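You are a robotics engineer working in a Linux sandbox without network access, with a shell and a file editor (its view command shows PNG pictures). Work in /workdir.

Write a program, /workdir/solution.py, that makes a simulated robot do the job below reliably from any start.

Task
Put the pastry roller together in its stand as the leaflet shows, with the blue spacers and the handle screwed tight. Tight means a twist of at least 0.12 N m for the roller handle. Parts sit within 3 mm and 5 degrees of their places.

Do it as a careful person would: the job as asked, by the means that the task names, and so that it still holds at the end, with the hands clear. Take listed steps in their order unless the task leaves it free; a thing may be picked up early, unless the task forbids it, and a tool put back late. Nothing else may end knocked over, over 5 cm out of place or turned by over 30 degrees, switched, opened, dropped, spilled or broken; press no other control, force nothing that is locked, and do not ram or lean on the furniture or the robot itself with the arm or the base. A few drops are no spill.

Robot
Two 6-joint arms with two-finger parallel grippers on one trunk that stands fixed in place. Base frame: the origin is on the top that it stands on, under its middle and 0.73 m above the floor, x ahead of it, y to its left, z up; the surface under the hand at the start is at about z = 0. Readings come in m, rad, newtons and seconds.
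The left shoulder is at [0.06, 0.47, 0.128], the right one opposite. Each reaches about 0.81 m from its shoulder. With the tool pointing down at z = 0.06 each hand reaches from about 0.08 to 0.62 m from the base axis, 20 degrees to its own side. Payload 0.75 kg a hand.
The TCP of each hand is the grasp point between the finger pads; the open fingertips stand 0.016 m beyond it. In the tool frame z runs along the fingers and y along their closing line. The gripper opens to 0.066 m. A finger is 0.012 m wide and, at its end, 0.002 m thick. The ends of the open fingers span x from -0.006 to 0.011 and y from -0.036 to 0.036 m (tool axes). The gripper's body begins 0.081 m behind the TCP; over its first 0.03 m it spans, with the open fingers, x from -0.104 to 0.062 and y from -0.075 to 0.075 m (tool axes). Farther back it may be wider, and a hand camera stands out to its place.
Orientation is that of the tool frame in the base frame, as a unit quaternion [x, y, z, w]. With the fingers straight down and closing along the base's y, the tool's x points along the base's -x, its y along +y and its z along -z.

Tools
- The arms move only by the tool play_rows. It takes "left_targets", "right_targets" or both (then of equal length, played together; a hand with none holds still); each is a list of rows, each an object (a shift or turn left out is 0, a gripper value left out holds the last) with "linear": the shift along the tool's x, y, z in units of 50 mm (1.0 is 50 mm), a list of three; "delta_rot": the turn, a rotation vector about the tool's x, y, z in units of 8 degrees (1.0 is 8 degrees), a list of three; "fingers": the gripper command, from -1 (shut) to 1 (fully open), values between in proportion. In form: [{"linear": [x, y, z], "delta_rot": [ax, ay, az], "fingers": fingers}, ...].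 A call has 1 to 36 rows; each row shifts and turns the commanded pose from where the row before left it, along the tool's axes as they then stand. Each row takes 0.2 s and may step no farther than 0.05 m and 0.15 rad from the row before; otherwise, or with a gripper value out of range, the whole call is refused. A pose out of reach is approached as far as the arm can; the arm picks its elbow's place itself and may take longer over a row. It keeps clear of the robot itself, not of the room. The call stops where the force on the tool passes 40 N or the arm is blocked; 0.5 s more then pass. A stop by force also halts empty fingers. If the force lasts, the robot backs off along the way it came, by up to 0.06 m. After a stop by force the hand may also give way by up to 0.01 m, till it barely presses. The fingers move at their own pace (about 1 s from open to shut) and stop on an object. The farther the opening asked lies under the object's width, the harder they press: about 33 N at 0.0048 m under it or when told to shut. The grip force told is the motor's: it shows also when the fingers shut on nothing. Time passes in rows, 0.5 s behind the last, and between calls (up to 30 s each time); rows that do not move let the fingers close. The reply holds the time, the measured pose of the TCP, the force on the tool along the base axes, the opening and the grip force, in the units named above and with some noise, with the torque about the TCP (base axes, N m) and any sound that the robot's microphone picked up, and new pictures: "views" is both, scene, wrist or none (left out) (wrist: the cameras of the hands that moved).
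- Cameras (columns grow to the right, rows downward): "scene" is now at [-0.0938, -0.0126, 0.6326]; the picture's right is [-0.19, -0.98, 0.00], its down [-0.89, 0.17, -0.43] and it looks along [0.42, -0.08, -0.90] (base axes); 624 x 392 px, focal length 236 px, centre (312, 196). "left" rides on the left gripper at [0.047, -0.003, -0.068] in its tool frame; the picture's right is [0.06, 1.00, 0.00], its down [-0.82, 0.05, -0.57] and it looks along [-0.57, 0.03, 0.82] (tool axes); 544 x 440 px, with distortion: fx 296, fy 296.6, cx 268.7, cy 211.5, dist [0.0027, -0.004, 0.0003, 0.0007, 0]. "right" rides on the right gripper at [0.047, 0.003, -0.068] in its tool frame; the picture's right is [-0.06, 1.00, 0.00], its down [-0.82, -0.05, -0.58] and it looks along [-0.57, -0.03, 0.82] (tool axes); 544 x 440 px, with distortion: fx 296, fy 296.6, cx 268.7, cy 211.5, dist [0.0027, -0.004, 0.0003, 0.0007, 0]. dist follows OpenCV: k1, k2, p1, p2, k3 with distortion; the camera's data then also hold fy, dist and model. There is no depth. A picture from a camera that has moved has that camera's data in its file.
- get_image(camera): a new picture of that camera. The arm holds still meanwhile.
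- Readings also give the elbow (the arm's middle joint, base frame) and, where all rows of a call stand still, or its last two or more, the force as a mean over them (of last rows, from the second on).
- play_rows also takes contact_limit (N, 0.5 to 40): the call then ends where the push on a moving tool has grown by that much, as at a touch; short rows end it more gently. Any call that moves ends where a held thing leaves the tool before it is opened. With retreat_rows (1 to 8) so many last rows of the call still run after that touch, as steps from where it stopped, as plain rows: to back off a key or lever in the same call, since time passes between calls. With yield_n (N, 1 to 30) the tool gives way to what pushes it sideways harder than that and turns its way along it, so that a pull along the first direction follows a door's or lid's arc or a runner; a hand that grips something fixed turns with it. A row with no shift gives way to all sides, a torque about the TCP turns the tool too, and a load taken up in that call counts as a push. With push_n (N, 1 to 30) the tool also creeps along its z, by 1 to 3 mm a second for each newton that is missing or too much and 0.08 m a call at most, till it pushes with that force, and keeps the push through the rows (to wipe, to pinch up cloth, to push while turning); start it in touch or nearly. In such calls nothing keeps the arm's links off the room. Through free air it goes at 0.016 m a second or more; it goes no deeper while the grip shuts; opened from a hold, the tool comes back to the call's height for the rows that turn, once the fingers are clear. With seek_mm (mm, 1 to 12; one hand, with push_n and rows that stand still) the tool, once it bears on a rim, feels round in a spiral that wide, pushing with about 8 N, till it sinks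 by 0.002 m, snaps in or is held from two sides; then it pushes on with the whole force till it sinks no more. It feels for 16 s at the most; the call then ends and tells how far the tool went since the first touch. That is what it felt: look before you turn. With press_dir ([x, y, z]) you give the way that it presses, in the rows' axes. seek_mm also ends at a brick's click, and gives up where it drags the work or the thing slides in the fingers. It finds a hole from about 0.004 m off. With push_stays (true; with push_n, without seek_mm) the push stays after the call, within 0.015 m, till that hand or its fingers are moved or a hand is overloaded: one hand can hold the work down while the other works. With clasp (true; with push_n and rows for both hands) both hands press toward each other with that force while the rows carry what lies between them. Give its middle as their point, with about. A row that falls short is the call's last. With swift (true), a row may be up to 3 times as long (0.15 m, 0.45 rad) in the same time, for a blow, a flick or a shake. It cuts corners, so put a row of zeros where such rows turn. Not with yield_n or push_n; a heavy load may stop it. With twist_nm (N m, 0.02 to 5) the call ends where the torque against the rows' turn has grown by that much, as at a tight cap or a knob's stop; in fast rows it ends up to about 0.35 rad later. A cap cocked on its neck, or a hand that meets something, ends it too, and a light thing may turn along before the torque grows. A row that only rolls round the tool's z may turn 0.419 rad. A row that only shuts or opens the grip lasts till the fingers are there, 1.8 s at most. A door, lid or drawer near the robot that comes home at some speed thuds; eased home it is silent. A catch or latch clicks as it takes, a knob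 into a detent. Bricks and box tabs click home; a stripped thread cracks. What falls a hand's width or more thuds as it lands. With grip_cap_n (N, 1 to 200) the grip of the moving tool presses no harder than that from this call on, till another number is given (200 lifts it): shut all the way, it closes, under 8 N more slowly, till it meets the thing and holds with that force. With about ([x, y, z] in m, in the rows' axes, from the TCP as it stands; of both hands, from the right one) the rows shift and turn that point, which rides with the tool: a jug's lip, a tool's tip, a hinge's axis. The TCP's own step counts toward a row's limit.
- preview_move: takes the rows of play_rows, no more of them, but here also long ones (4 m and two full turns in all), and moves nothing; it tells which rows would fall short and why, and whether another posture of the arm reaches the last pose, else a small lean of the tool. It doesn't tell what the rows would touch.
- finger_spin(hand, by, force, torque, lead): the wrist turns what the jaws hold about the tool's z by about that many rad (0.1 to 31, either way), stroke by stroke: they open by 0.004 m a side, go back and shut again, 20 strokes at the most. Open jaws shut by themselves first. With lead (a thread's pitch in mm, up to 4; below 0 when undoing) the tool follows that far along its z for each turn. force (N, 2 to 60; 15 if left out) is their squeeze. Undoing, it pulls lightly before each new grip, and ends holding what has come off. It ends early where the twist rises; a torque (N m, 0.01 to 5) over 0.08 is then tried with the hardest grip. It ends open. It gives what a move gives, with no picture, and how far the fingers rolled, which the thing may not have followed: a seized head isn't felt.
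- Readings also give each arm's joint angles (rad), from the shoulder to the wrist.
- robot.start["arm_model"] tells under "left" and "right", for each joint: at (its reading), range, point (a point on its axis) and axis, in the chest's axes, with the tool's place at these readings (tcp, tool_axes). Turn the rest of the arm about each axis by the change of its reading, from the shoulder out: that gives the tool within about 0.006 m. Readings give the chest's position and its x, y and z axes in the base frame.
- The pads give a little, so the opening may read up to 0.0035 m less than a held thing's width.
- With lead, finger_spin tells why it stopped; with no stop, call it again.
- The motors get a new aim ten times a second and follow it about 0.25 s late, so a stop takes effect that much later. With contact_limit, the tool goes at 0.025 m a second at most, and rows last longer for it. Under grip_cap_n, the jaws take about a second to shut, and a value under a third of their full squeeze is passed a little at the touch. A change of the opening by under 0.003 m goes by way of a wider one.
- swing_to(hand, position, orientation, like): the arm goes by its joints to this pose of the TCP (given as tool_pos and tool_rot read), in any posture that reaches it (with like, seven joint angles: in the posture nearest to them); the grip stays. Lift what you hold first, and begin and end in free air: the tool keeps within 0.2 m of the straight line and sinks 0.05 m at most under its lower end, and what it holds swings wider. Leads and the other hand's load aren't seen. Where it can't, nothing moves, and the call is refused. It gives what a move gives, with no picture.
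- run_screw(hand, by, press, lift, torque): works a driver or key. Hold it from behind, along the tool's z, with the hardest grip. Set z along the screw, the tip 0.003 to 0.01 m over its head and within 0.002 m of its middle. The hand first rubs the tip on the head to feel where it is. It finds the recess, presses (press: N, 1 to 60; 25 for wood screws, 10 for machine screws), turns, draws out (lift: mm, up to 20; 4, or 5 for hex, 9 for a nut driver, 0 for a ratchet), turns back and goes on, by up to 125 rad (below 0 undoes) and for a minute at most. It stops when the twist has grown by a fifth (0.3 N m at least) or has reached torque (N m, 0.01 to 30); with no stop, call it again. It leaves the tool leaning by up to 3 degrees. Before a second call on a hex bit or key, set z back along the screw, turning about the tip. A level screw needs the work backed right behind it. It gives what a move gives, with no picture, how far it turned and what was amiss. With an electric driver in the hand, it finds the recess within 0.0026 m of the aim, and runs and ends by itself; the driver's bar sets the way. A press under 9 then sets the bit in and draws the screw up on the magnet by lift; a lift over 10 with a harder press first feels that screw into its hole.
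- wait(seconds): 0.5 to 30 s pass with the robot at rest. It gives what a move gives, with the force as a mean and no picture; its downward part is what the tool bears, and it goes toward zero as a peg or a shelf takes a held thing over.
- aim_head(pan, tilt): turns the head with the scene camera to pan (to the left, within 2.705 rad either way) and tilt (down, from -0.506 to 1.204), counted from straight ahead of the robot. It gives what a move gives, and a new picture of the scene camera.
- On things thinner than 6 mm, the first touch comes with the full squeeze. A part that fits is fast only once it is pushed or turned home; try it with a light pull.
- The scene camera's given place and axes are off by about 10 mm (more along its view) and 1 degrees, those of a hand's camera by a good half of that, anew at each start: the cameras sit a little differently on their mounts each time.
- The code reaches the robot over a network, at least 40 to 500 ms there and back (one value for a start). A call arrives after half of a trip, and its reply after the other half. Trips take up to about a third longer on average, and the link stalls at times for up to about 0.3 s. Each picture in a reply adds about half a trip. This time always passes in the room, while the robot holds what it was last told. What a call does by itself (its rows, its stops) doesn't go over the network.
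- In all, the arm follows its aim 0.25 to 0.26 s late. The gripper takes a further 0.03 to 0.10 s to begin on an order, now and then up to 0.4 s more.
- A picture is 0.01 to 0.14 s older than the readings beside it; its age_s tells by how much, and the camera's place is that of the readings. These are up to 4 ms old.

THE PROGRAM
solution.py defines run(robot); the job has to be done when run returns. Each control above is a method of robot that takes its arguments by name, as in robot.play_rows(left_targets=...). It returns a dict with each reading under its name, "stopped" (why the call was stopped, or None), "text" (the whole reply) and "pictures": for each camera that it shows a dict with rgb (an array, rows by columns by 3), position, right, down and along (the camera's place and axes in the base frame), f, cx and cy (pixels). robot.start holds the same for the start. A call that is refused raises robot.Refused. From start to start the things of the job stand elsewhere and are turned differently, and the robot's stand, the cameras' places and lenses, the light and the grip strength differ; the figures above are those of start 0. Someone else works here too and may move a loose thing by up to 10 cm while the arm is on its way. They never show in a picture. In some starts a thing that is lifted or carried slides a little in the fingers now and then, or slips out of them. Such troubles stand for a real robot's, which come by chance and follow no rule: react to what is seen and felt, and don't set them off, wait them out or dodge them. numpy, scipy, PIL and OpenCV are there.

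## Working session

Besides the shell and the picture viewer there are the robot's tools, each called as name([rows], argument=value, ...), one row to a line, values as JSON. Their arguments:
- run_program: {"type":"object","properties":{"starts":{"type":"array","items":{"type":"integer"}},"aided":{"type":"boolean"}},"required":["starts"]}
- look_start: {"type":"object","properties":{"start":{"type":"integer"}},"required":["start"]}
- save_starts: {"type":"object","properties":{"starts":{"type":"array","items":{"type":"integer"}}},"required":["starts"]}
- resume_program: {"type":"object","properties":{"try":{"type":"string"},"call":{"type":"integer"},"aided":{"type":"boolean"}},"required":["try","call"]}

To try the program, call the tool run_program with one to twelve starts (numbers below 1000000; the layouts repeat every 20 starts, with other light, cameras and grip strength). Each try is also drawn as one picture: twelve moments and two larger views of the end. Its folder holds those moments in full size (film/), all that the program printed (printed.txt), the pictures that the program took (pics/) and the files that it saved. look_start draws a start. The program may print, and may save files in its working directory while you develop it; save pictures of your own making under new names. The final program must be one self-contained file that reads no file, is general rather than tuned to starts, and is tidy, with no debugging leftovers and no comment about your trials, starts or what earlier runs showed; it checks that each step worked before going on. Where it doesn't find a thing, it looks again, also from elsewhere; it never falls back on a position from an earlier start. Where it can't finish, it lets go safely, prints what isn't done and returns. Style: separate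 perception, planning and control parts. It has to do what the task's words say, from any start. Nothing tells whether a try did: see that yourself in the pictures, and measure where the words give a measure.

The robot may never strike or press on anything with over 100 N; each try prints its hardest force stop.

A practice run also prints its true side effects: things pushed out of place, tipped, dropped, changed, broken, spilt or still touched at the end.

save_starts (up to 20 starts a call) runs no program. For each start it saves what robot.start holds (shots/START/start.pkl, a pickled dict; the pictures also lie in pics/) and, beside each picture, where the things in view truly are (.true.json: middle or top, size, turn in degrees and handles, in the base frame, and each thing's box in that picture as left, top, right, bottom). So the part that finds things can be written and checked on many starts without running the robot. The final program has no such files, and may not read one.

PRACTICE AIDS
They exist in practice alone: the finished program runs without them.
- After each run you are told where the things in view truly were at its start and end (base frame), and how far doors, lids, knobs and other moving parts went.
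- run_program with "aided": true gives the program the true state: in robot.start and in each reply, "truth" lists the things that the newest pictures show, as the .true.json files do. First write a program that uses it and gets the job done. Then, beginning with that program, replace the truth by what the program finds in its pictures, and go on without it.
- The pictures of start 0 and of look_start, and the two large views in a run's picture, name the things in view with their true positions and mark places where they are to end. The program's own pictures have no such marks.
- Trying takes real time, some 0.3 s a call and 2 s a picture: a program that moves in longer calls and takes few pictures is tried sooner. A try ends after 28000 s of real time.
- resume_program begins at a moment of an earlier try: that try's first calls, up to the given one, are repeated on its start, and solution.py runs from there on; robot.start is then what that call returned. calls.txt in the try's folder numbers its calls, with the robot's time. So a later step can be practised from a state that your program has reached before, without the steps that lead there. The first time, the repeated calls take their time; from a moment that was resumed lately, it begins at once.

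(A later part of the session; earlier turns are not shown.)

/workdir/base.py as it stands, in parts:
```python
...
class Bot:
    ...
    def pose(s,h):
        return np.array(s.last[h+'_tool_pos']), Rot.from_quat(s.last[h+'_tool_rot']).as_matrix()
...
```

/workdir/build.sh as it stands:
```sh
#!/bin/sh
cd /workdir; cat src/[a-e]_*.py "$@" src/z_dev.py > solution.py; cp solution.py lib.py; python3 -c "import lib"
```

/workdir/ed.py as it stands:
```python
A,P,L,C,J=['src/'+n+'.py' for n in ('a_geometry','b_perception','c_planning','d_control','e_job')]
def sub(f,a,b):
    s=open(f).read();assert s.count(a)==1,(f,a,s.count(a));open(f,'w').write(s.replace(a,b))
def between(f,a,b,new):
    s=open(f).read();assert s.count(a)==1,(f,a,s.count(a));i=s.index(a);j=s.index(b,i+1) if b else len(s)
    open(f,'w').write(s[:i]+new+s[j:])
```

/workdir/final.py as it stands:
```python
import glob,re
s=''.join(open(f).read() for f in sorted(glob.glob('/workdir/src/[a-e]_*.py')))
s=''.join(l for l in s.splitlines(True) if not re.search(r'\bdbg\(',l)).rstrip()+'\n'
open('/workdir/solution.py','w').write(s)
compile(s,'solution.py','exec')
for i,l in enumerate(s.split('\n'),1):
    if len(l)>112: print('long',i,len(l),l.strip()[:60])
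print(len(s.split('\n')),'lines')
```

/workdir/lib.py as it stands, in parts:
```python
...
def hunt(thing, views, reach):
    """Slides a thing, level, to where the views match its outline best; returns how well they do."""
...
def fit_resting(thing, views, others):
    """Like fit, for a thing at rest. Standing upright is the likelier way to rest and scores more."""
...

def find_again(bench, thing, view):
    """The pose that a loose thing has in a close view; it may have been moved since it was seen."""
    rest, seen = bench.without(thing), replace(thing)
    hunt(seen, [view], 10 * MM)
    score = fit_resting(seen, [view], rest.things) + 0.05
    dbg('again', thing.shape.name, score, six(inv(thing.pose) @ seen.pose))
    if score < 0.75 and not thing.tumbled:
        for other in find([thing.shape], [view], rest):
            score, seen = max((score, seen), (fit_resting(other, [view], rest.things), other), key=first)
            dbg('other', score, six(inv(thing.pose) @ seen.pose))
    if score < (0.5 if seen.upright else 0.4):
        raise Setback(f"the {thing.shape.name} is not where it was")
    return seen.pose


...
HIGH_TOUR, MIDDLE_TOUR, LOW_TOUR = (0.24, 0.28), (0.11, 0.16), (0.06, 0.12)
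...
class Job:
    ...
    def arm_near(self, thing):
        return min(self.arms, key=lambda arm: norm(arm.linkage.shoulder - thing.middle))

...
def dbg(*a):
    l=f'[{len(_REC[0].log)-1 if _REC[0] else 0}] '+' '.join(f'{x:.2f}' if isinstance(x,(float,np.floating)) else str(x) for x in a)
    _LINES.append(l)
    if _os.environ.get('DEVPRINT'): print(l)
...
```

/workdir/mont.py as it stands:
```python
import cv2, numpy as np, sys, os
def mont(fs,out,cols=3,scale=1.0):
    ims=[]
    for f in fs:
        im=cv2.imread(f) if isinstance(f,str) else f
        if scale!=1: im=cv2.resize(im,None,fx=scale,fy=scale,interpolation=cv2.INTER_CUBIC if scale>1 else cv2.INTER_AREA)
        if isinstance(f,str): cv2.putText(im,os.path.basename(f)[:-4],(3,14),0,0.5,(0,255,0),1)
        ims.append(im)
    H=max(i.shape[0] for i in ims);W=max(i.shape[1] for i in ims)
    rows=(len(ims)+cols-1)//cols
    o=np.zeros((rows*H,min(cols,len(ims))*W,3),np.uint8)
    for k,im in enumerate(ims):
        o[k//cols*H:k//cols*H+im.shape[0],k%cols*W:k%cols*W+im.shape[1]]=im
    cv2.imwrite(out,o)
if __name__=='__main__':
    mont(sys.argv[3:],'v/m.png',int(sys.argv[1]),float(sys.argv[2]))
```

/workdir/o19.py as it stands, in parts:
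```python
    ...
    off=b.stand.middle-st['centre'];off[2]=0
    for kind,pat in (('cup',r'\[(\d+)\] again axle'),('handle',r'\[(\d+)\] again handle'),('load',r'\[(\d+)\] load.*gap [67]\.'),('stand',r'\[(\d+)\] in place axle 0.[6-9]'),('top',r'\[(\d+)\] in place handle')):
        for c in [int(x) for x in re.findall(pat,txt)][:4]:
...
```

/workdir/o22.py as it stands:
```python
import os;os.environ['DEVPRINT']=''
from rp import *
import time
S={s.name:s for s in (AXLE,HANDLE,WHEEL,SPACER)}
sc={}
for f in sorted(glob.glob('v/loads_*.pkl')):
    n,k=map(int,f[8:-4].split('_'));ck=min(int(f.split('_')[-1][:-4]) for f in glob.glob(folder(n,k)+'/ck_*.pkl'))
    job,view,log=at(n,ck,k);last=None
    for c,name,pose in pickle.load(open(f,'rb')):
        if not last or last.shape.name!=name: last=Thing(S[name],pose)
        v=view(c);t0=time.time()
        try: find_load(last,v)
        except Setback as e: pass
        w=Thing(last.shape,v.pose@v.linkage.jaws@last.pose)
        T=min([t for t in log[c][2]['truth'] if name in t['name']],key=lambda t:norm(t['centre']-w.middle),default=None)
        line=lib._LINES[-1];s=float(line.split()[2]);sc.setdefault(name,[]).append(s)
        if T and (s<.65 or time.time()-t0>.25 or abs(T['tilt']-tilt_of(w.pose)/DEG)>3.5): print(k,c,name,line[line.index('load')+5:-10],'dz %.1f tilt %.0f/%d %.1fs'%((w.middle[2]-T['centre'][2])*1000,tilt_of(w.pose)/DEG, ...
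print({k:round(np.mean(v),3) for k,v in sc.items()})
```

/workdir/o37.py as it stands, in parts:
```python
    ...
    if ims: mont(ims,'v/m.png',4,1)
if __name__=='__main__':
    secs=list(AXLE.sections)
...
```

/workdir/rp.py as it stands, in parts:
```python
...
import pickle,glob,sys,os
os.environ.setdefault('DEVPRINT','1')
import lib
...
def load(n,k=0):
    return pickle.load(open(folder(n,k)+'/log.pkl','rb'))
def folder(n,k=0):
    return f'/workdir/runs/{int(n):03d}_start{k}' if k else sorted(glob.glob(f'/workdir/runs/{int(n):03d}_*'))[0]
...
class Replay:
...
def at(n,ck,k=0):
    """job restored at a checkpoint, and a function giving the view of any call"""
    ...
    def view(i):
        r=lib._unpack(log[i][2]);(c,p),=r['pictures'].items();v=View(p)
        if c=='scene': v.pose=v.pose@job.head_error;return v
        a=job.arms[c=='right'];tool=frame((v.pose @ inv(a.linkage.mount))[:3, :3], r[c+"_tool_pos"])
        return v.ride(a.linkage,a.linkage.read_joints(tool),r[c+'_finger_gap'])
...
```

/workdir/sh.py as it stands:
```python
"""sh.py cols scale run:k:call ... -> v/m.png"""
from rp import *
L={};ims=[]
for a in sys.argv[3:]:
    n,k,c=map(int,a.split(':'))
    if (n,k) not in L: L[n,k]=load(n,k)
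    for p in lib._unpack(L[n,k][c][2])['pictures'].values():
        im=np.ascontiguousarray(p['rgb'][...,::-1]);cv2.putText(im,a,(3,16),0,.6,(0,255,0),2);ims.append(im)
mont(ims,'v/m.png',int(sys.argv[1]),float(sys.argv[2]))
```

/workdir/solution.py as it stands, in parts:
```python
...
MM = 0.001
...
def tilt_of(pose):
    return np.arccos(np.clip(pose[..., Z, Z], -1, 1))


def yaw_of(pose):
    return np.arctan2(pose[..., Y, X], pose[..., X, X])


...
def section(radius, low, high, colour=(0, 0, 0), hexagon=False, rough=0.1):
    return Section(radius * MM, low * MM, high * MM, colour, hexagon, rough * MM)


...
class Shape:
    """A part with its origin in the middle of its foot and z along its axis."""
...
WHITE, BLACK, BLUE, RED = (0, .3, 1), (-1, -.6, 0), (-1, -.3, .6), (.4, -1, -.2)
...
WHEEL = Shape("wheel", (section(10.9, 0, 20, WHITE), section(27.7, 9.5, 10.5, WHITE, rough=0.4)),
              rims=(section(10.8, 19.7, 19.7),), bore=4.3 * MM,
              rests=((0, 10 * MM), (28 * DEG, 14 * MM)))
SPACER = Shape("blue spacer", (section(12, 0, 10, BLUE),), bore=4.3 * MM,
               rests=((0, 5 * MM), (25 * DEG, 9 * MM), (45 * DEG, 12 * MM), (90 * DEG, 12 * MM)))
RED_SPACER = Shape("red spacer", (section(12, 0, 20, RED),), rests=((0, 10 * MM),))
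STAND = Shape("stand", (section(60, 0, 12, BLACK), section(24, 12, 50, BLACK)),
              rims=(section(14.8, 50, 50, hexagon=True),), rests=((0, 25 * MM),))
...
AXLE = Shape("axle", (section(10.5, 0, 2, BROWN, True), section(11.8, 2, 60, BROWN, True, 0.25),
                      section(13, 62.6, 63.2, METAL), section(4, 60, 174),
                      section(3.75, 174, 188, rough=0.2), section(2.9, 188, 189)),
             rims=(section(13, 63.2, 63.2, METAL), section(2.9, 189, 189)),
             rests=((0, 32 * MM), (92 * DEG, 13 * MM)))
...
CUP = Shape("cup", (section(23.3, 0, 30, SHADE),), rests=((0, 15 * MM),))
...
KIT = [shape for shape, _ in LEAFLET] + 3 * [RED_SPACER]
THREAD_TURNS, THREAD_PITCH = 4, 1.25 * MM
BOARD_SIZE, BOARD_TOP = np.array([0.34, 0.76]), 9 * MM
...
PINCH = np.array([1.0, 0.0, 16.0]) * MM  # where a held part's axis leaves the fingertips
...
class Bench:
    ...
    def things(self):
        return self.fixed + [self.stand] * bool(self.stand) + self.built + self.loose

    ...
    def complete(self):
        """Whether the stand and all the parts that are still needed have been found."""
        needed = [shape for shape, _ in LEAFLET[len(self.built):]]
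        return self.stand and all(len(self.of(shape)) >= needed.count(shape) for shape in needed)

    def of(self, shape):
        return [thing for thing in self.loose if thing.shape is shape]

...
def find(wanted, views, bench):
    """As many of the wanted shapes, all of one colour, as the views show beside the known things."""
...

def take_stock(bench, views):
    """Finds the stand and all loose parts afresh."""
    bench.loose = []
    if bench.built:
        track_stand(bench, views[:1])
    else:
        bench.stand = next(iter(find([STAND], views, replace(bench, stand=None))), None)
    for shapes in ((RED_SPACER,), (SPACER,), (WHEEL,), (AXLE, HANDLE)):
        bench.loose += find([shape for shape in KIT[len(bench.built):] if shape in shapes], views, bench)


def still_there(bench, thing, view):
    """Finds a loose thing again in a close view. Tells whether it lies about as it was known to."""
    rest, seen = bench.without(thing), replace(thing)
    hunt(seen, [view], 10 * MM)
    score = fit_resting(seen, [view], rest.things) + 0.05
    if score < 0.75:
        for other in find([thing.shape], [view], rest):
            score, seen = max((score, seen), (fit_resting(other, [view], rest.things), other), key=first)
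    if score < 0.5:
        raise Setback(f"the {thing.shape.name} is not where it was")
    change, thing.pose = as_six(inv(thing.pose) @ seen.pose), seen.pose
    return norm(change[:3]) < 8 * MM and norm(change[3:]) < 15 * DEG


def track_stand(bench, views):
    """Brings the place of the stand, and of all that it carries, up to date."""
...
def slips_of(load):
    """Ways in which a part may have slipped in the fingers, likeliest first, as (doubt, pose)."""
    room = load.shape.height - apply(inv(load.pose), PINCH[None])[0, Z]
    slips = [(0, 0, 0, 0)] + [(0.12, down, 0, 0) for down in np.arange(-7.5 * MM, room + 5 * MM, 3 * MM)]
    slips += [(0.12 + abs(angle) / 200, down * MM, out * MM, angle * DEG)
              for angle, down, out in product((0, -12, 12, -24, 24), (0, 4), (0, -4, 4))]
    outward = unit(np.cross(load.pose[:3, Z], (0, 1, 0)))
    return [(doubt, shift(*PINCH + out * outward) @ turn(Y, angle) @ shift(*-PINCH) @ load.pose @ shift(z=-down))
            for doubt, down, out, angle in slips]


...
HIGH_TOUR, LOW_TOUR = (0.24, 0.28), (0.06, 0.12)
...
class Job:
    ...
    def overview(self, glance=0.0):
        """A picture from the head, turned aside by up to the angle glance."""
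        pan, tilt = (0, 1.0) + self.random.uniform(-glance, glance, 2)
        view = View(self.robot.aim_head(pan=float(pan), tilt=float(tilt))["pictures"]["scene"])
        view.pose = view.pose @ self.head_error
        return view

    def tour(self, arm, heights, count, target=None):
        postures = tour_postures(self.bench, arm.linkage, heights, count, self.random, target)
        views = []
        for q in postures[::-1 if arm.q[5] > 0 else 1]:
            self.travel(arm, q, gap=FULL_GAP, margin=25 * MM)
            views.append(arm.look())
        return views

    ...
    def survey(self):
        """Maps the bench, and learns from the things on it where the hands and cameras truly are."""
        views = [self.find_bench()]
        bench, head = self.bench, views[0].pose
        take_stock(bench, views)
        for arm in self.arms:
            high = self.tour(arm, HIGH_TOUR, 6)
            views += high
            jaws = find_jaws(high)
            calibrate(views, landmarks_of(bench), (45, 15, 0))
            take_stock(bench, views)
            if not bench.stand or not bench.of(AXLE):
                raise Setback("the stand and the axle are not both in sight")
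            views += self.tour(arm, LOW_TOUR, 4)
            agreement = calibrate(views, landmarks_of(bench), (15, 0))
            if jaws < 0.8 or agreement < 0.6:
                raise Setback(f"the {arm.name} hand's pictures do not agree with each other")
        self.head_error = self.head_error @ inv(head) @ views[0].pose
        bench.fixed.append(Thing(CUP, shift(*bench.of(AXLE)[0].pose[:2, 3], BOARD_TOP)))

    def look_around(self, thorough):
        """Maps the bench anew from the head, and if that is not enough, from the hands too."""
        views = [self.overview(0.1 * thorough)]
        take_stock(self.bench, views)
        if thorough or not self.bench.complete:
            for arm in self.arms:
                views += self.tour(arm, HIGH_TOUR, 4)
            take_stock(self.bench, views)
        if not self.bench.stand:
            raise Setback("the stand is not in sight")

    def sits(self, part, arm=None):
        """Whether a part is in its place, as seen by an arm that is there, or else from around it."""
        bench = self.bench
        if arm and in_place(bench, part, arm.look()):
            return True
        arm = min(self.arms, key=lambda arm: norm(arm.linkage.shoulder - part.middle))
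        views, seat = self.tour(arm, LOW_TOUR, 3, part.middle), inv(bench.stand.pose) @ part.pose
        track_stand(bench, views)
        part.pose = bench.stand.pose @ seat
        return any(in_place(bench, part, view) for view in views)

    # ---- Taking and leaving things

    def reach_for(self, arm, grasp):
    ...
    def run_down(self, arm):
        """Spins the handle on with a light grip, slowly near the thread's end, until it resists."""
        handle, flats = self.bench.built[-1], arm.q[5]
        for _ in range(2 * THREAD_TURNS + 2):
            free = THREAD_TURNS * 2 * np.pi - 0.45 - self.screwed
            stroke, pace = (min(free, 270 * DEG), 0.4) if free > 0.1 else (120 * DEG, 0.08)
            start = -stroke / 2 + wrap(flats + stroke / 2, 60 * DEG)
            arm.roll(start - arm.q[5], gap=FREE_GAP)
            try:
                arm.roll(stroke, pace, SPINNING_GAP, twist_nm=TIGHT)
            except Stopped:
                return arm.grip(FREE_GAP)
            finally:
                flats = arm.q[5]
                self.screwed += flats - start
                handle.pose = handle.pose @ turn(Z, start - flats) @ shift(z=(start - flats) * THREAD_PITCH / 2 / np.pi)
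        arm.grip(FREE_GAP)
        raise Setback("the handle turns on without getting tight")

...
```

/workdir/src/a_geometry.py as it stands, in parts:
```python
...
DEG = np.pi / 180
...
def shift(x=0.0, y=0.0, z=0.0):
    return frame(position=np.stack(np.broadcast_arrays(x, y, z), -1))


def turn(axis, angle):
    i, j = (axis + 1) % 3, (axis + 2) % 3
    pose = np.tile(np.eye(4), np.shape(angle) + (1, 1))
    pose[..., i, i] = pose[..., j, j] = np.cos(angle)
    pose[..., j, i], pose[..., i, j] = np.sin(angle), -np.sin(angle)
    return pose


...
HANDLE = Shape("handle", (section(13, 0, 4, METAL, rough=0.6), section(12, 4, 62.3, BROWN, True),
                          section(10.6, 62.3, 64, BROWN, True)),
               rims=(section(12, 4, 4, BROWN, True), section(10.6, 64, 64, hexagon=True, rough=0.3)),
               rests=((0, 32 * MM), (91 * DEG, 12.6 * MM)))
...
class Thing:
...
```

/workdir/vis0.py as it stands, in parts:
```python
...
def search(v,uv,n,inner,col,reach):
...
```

```bash
cd /workdir && export OMP_NUM_THREADS=1 && awk '/DROPPED handle/{on=1} on' runs/024_start125/dbg.txt | grep "handle\|other" | sed 's/  */ /g' | cut -c1-110 | head -16; cat > o39.py <<'E'
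"""lying handle: which end is which, in hand views"""
import os;os.environ['DEVPRINT']=''
from rp import *
import re
def cases():
  for f in sorted(glob.glob('runs/0[12]*/dbg.txt')):
    n,s=map(int,re.findall(r'\d+',f))
    if n<17: continue
    L=[l for l in open(f) if 'again handle' in l];cks=sorted(int(g.split('_')[-1][:-4]) for g in glob.glob(folder(n,s)+'/ck_*'))
    if not L or not any('fetch handle' in l and re.search(r'\] (8|9)\d\.\d\d tilt',l) for l in open(f)): continue
    log=load(n,s)
    for l in L:
        c=int(l[1:l.index(']')]);T=[t for t in log[c][2].get('truth',[]) if 'handle' in t['name']]
        if T and abs(T[0]['tilt']-91)<4:
            try: job,view,_=at(n,max(k for k in cks if k<c),s)
            except Exception as e: break
            b=job.bench;off=[t['centre']-b.stand.middle for r in log[:c] for t in r[2].get('truth',[]) if 'stand' in t['name']][-1]
            yield n,s,c,view(c),T[0],np.array(T[0]['centre'])-off*(1,1,0),b
if __name__=='__main__':
  out=[]
  for n,s,c,v,T,mid,b in cases():
    best=[]
    for yaw in np.arange(0,360,15):
        t=Thing(HANDLE,shift(*mid)@turn(Z,yaw*DEG)@turn(Y,91*DEG)@shift(z=-.032));best.append((hunt(t,[v],.006),yaw,t))
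    _,yaw,t=max(best,key=first);u=Thing(HANDLE,t.pose@shift(z=.064)@turn(X,np.pi))
    sc=[fit_resting(x,[v],[]) for x in (t,u)]
    out.append((n,s,c,t.pose,u.pose,sc));v.linkage=None;pickle.dump(v,open(f'v/h_{n}_{s}_{c}.pkl','wb'))
  pickle.dump(out,open('v/handles.pkl','wb'));print(len(out),[(s,c,round(a,2),round(b,2)) for n,s,c,_,_,(a,b) in [(*o[:5],map(float,o[5])) for o in out] if abs(a-b)<.06])
E
timeout 550 python3 o39.py; python3 sh.py 3 0.9 24:125:390 24:125:409 24:125:426 && echo ok
```

```text
[375] DROPPED handle
[375] SETBACK dropped handle
[377] find handle [ 488. -188.] [0.41 0.29 0.42 0.66 0.32 0.29] 1
[377] find handle [254. -96.] [0.19 0.26 0.19 0.11 0.28 0.25] 1
[377] stock handle [ 465.07 -167.96 20.19] 92.57 151.69
[384] find handle [ 488. -188.] [0.16 0.19 0.17 0.72 0.05 0.12] 4
[384] find handle [254. -96.] [0.19 0.26 0.19 0.11 0.28 0.25] 1
[384] stock handle [ 463.25 -167.15 22.11] 91.41 150.55
[384] fetch handle right True [ 463.25 -167.15 22.11] 91.41 tilt 70.00 44.00 [ 0.42 0.54 1.59 0.75 0.99 -2.77]
[387] again handle 0.73 [ 1.84 0.71 -1.32 -0.58 0.08 -0. ]
[387] find handle [156. 34.] [0. 0. 0. 0.09 0. 0. ] 1
[387] find handle [ 470. -174.] [0.14 0.14 0.16 0.69 0.58 0.2 ] 1
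[387] other 0.73 [ 1.84 0.71 -1.32 -0.58 0.08 -0. ]
[389] again handle 0.57 [ 1.25 1.45 0.13 1.77 -2.42 -0. ]
[389] find handle [ 476. -176.] [0.32 0.3 0.34 0.61 0.1 0.16] 1
[389] find handle [-26. 130.] [0. 0. 0. 0. 0. 0.] 1
31 [(57, 432, 0.41, 0.36), (57, 456, 0.29, 0.24), (65, 454, 0.65, 0.63), (68, 379, 0.53, 0.54), (68, 381, 0.39, 0.38), (77, 569, 0.51, 0.48), (83, 570, 0.39, 0.39), (83, 572, 0.42, 0.38), (87, 448, 0.47, 0.49), (125, 392, 0.64, 0.58), (125, 394, 0.56, 0.61)]
ok
```

View /workdir/v/m.png

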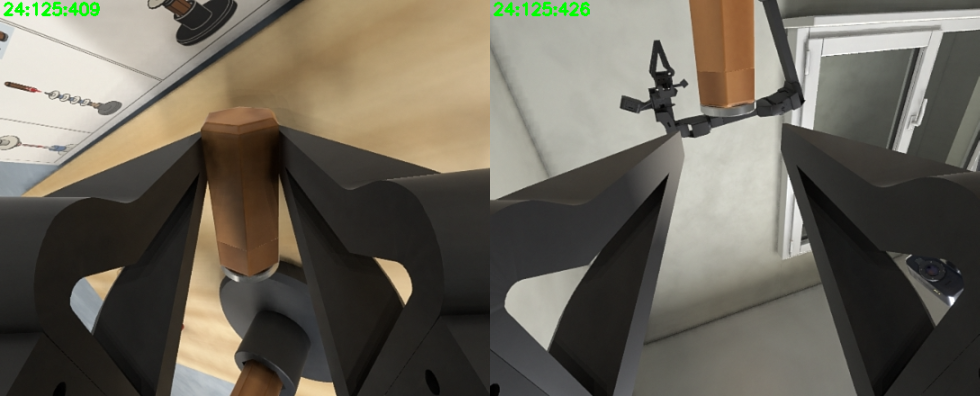

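```bash
cd /workdir && export OMP_NUM_THREADS=1 && ./build.sh >/dev/null; python3 o22.py | tail -1; python3 - <<'E'
from ed import *
sub(A,'''SPACER = Shape("blue spacer", (section(12, 0, 10, BLUE),), bore=4.3 * MM,''','''SPACER = Shape("blue spacer", (section(12, 0, 10, BLUE),), rims=(section(11.9, 9.9, 9.9),), bore=4.3 * MM,''')
between(P,'def take_stock','def find_again','''def find_stand(bench, views):
    bench.stand = next(iter(find([STAND], views, replace(bench, stand=None, loose=[]))), bench.stand)


def take_stock(bench, views):
    """Finds all the loose parts afresh."""
    bench.loose = []
    for shapes in ((RED_SPACER,), (SPACER,), (WHEEL,), (AXLE, HANDLE)):
        bench.loose += find([shape for shape in KIT[len(bench.built):] if shape in shapes], views, bench)
    for t in bench.things[3:]: dbg('stock', t.shape.name, t.middle * 1000, tilt_of(t.pose) / DEG, yaw_of(t.pose) / DEG)


''')
sub(P,'''    """The pose that a loose thing has in a close view; it may have been moved since it was seen."""''','''    """The pose that a loose thing has in a close view; it may have been moved since it was seen.

    The known pose is favoured, most of all a tilted one, which has been seen from several sides.
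    """''')
sub(P,'rest.things) + 0.05\n','rest.things) + (0.05 if thing.upright else 0.15)\n')
sub(P,'if score < (0.5 if seen.upright else 0.4):','if score < 0.5:')
sub(J,'''        bench, head = self.bench, views[0].pose
        take_stock(bench, views)
''','''        bench, head = self.bench, views[0].pose
        find_stand(bench, views)
        take_stock(bench, views)
''')
sub(J,'''(45, 15, 0))
            take_stock(bench, views)
''','''(45, 15, 0))
            find_stand(bench, views)
            take_stock(bench, views)
''')
between(J,'        bench.fixed.append(Thing(CUP','    def sits','''        bench.fixed.append(Thing(CUP, shift(*bench.of(AXLE)[0].pose[:2, 3], BOARD_TOP)))
        self.inspect([thing for thing in bench.loose if not thing.upright], views)

    def inspect(self, things, views):
        """Has the hands look at things from close by, and takes stock again with these views added."""
        for thing in things:
            with suppress(Setback):
                views = views + self.tour(self.arm_near(thing), MIDDLE_TOUR, 3, thing.middle)
        if things:
            take_stock(self.bench, views)

    def look_around(self, thorough):
        """Maps the bench anew from the head. The hands look for what is missing or may have fallen."""
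        bench, views = self.bench, [self.overview(0.1 * thorough)]
        with suppress(Setback):
            track_stand(bench, views)
        take_stock(bench, views)
        if thorough or not bench.complete:
            for arm in self.arms:
                views += self.tour(arm, HIGH_TOUR, 4)
            if thorough and not bench.built:
                find_stand(bench, views)
            take_stock(bench, views)
        self.inspect([thing for thing in bench.loose if thing.shape is AXLE or not thing.upright], views)

''')
sub(A,'''        """Whether the stand and all the parts that are still needed have been found."""''','''        """Whether all the parts that are still needed have been found."""''')
sub(A,'return self.stand and all(len','return all(len')
E
./build.sh >/dev/null; cp final_v1.py solution.py; python3 o22.py | tail -12; python3 - <<'E'
import os;os.environ['DEVPRINT']=''
from rp import *
job,view,log=at(24,289,134);b=job.bench
for c in (291,308,330,332):
  n=len(lib._LINES);t=find([SPACER],[view(c)],replace(b,loose=[]))[0];print(lib._LINES[n],tilt_of(t.pose)/DEG)
for h,e in ((205,229),(294,306),(334,357)):
  V=[view(i) for i in range(h,e+1) if log[i][2].get('pictures')]
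  n=len(lib._LINES);t=find([SPACER],V,replace(b,loose=[]))[0];print(lib._LINES[n:n+2],t.middle*1000,tilt_of(t.pose)/DEG)
E
```

```text
{'wheel': np.float64(0.816), 'blue spacer': np.float64(0.828), 'handle': np.float64(0.795), 'axle': np.float64(0.764)}
45 402 handle 0.61 [  0.38   0.23 -18.41  -0.82  -0.36   0.24] dz -0.6 tilt 1/0 0.4s
47 69 axle 0.63 [ 2.68  1.29 -0.5   1.15 -2.1  -1.04 dz 0.4 tilt 2/3 0.0s
47 311 handle 0.64 [-0.01  0.2  -0.54 -0.54 -0.02  1.41] dz 0.3 tilt 1/0 0.0s
52 70 axle 0.57 [-1.13 -1.19 -0.04 -0.72  0.82 -4.06 dz 0.9 tilt 4/4 0.1s
55 61 axle 0.62 [  0.45  -2.74 -22.18   0.49   1.56  -8.08 dz -0.7 tilt 4/0 0.6s
55 63 axle 0.67 [-19.92  28.42   4.57  17.02  13.81  -7.43 dz -3.5 tilt 26/18 1.9s
55 65 axle 0.84 [-19.59  19.33   1.29   8.8    8.22   1.26 dz -1.1 tilt 22/23 0.4s
59 60 axle 0.63 [ 0.56 -1.82  0.56 -1.74 -0.57 -1.17 dz 2.5 tilt 0/0 0.0s
59 269 handle 0.59 [ 1.24  0.86  0.56 -0.69  1.57  0.32] dz 0.1 tilt 4/4 0.0s
{'wheel': np.float64(0.816), 'blue spacer': np.float64(0.872), 'handle': np.float64(0.795), 'axle': np.float64(0.764)}
[289]  find blue spacer [320. -60.] [0.76 0.77 0.61 0.52 0.65 0.51 0.52 0.72 0.56] 1 9.442533180832559
[289]  find blue spacer [316. -58.] [0.67 0.64 0.6  0.57 0.58 0.45 0.52 0.4  0.5  0.38] 1 0.0
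[289]  find blue spacer [316. -56.] [0.68 0.67 0.64 0.5  0.56 0.57 0.41 0.51 0.45] 1 0.0
[289]  find blue spacer [320. -52.] [0.73 0.61 0.51 0.44 0.57 0.45 0.57 0.54 0.49] 1 0.0
['[289]  find blue spacer [208. 140.] [0.9  0.8  0.81 0.8  0.75 0.68 0.64 0.63 0.54] 5', '[289]  find blue spacer [318. -56.] [0.8  0.49 0.41 0.56 0.23 0.24 0.3  0.26 0.27 0.31] 5'] [208.48 142.35  14.04] 0.0
['[289]  find blue spacer [318. -56.] [0.37 0.35 0.3  0.27 0.23 0.31 0.29 0.32 0.29 0.35] 4', '[289]  find blue spacer [-100.  236.] [0.15 0.22 0.13 0.18 0.28 0.09 0.09 0.28 0.32 0.28] 1'] [307.56 -55.83  29.86] 0.0
['[289]  find blue spacer [316. -58.] [0.77 0.29 0.29 0.32 0.25 0.33 0.28 0.24 0.32 0.29] 5', '[289]  find blue spacer [-86.  80.] [0.39 0.36 0.38 0.43 0.39 0.28 0.43 0.43 0.37 0.32] 2'] [307.19 -55.48  29.68] 0.0
```

```bash
cd /workdir && python3 - <<'E'
from ed import *
sub(P,'''    return [(doubt, shift(*PINCH + out * outward) @ turn(Y, angle) @ shift(*-PINCH) @ load.pose @ shift(z=-down))
''','''    pinched = shift(*-PINCH) @ load.pose
    return [(doubt, shift(*PINCH + out * outward) @ turn(Y, angle) @ pinched @ shift(z=-down))
''')
sub(J,'''                handle.pose = handle.pose @ turn(Z, start - flats) @ shift(z=(start - flats) * THREAD_PITCH / 2 / np.pi)
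''','''                sunk = THREAD_PITCH * (flats - start) / (2 * np.pi)
                handle.pose = handle.pose @ turn(Z, start - flats) @ shift(z=-sunk)
''')
E
python3 final.py; rm -r src_v4; cp -r src src_v4; cp solution.py final_v2.py; ./build.sh
```

```text
1906 lines
```

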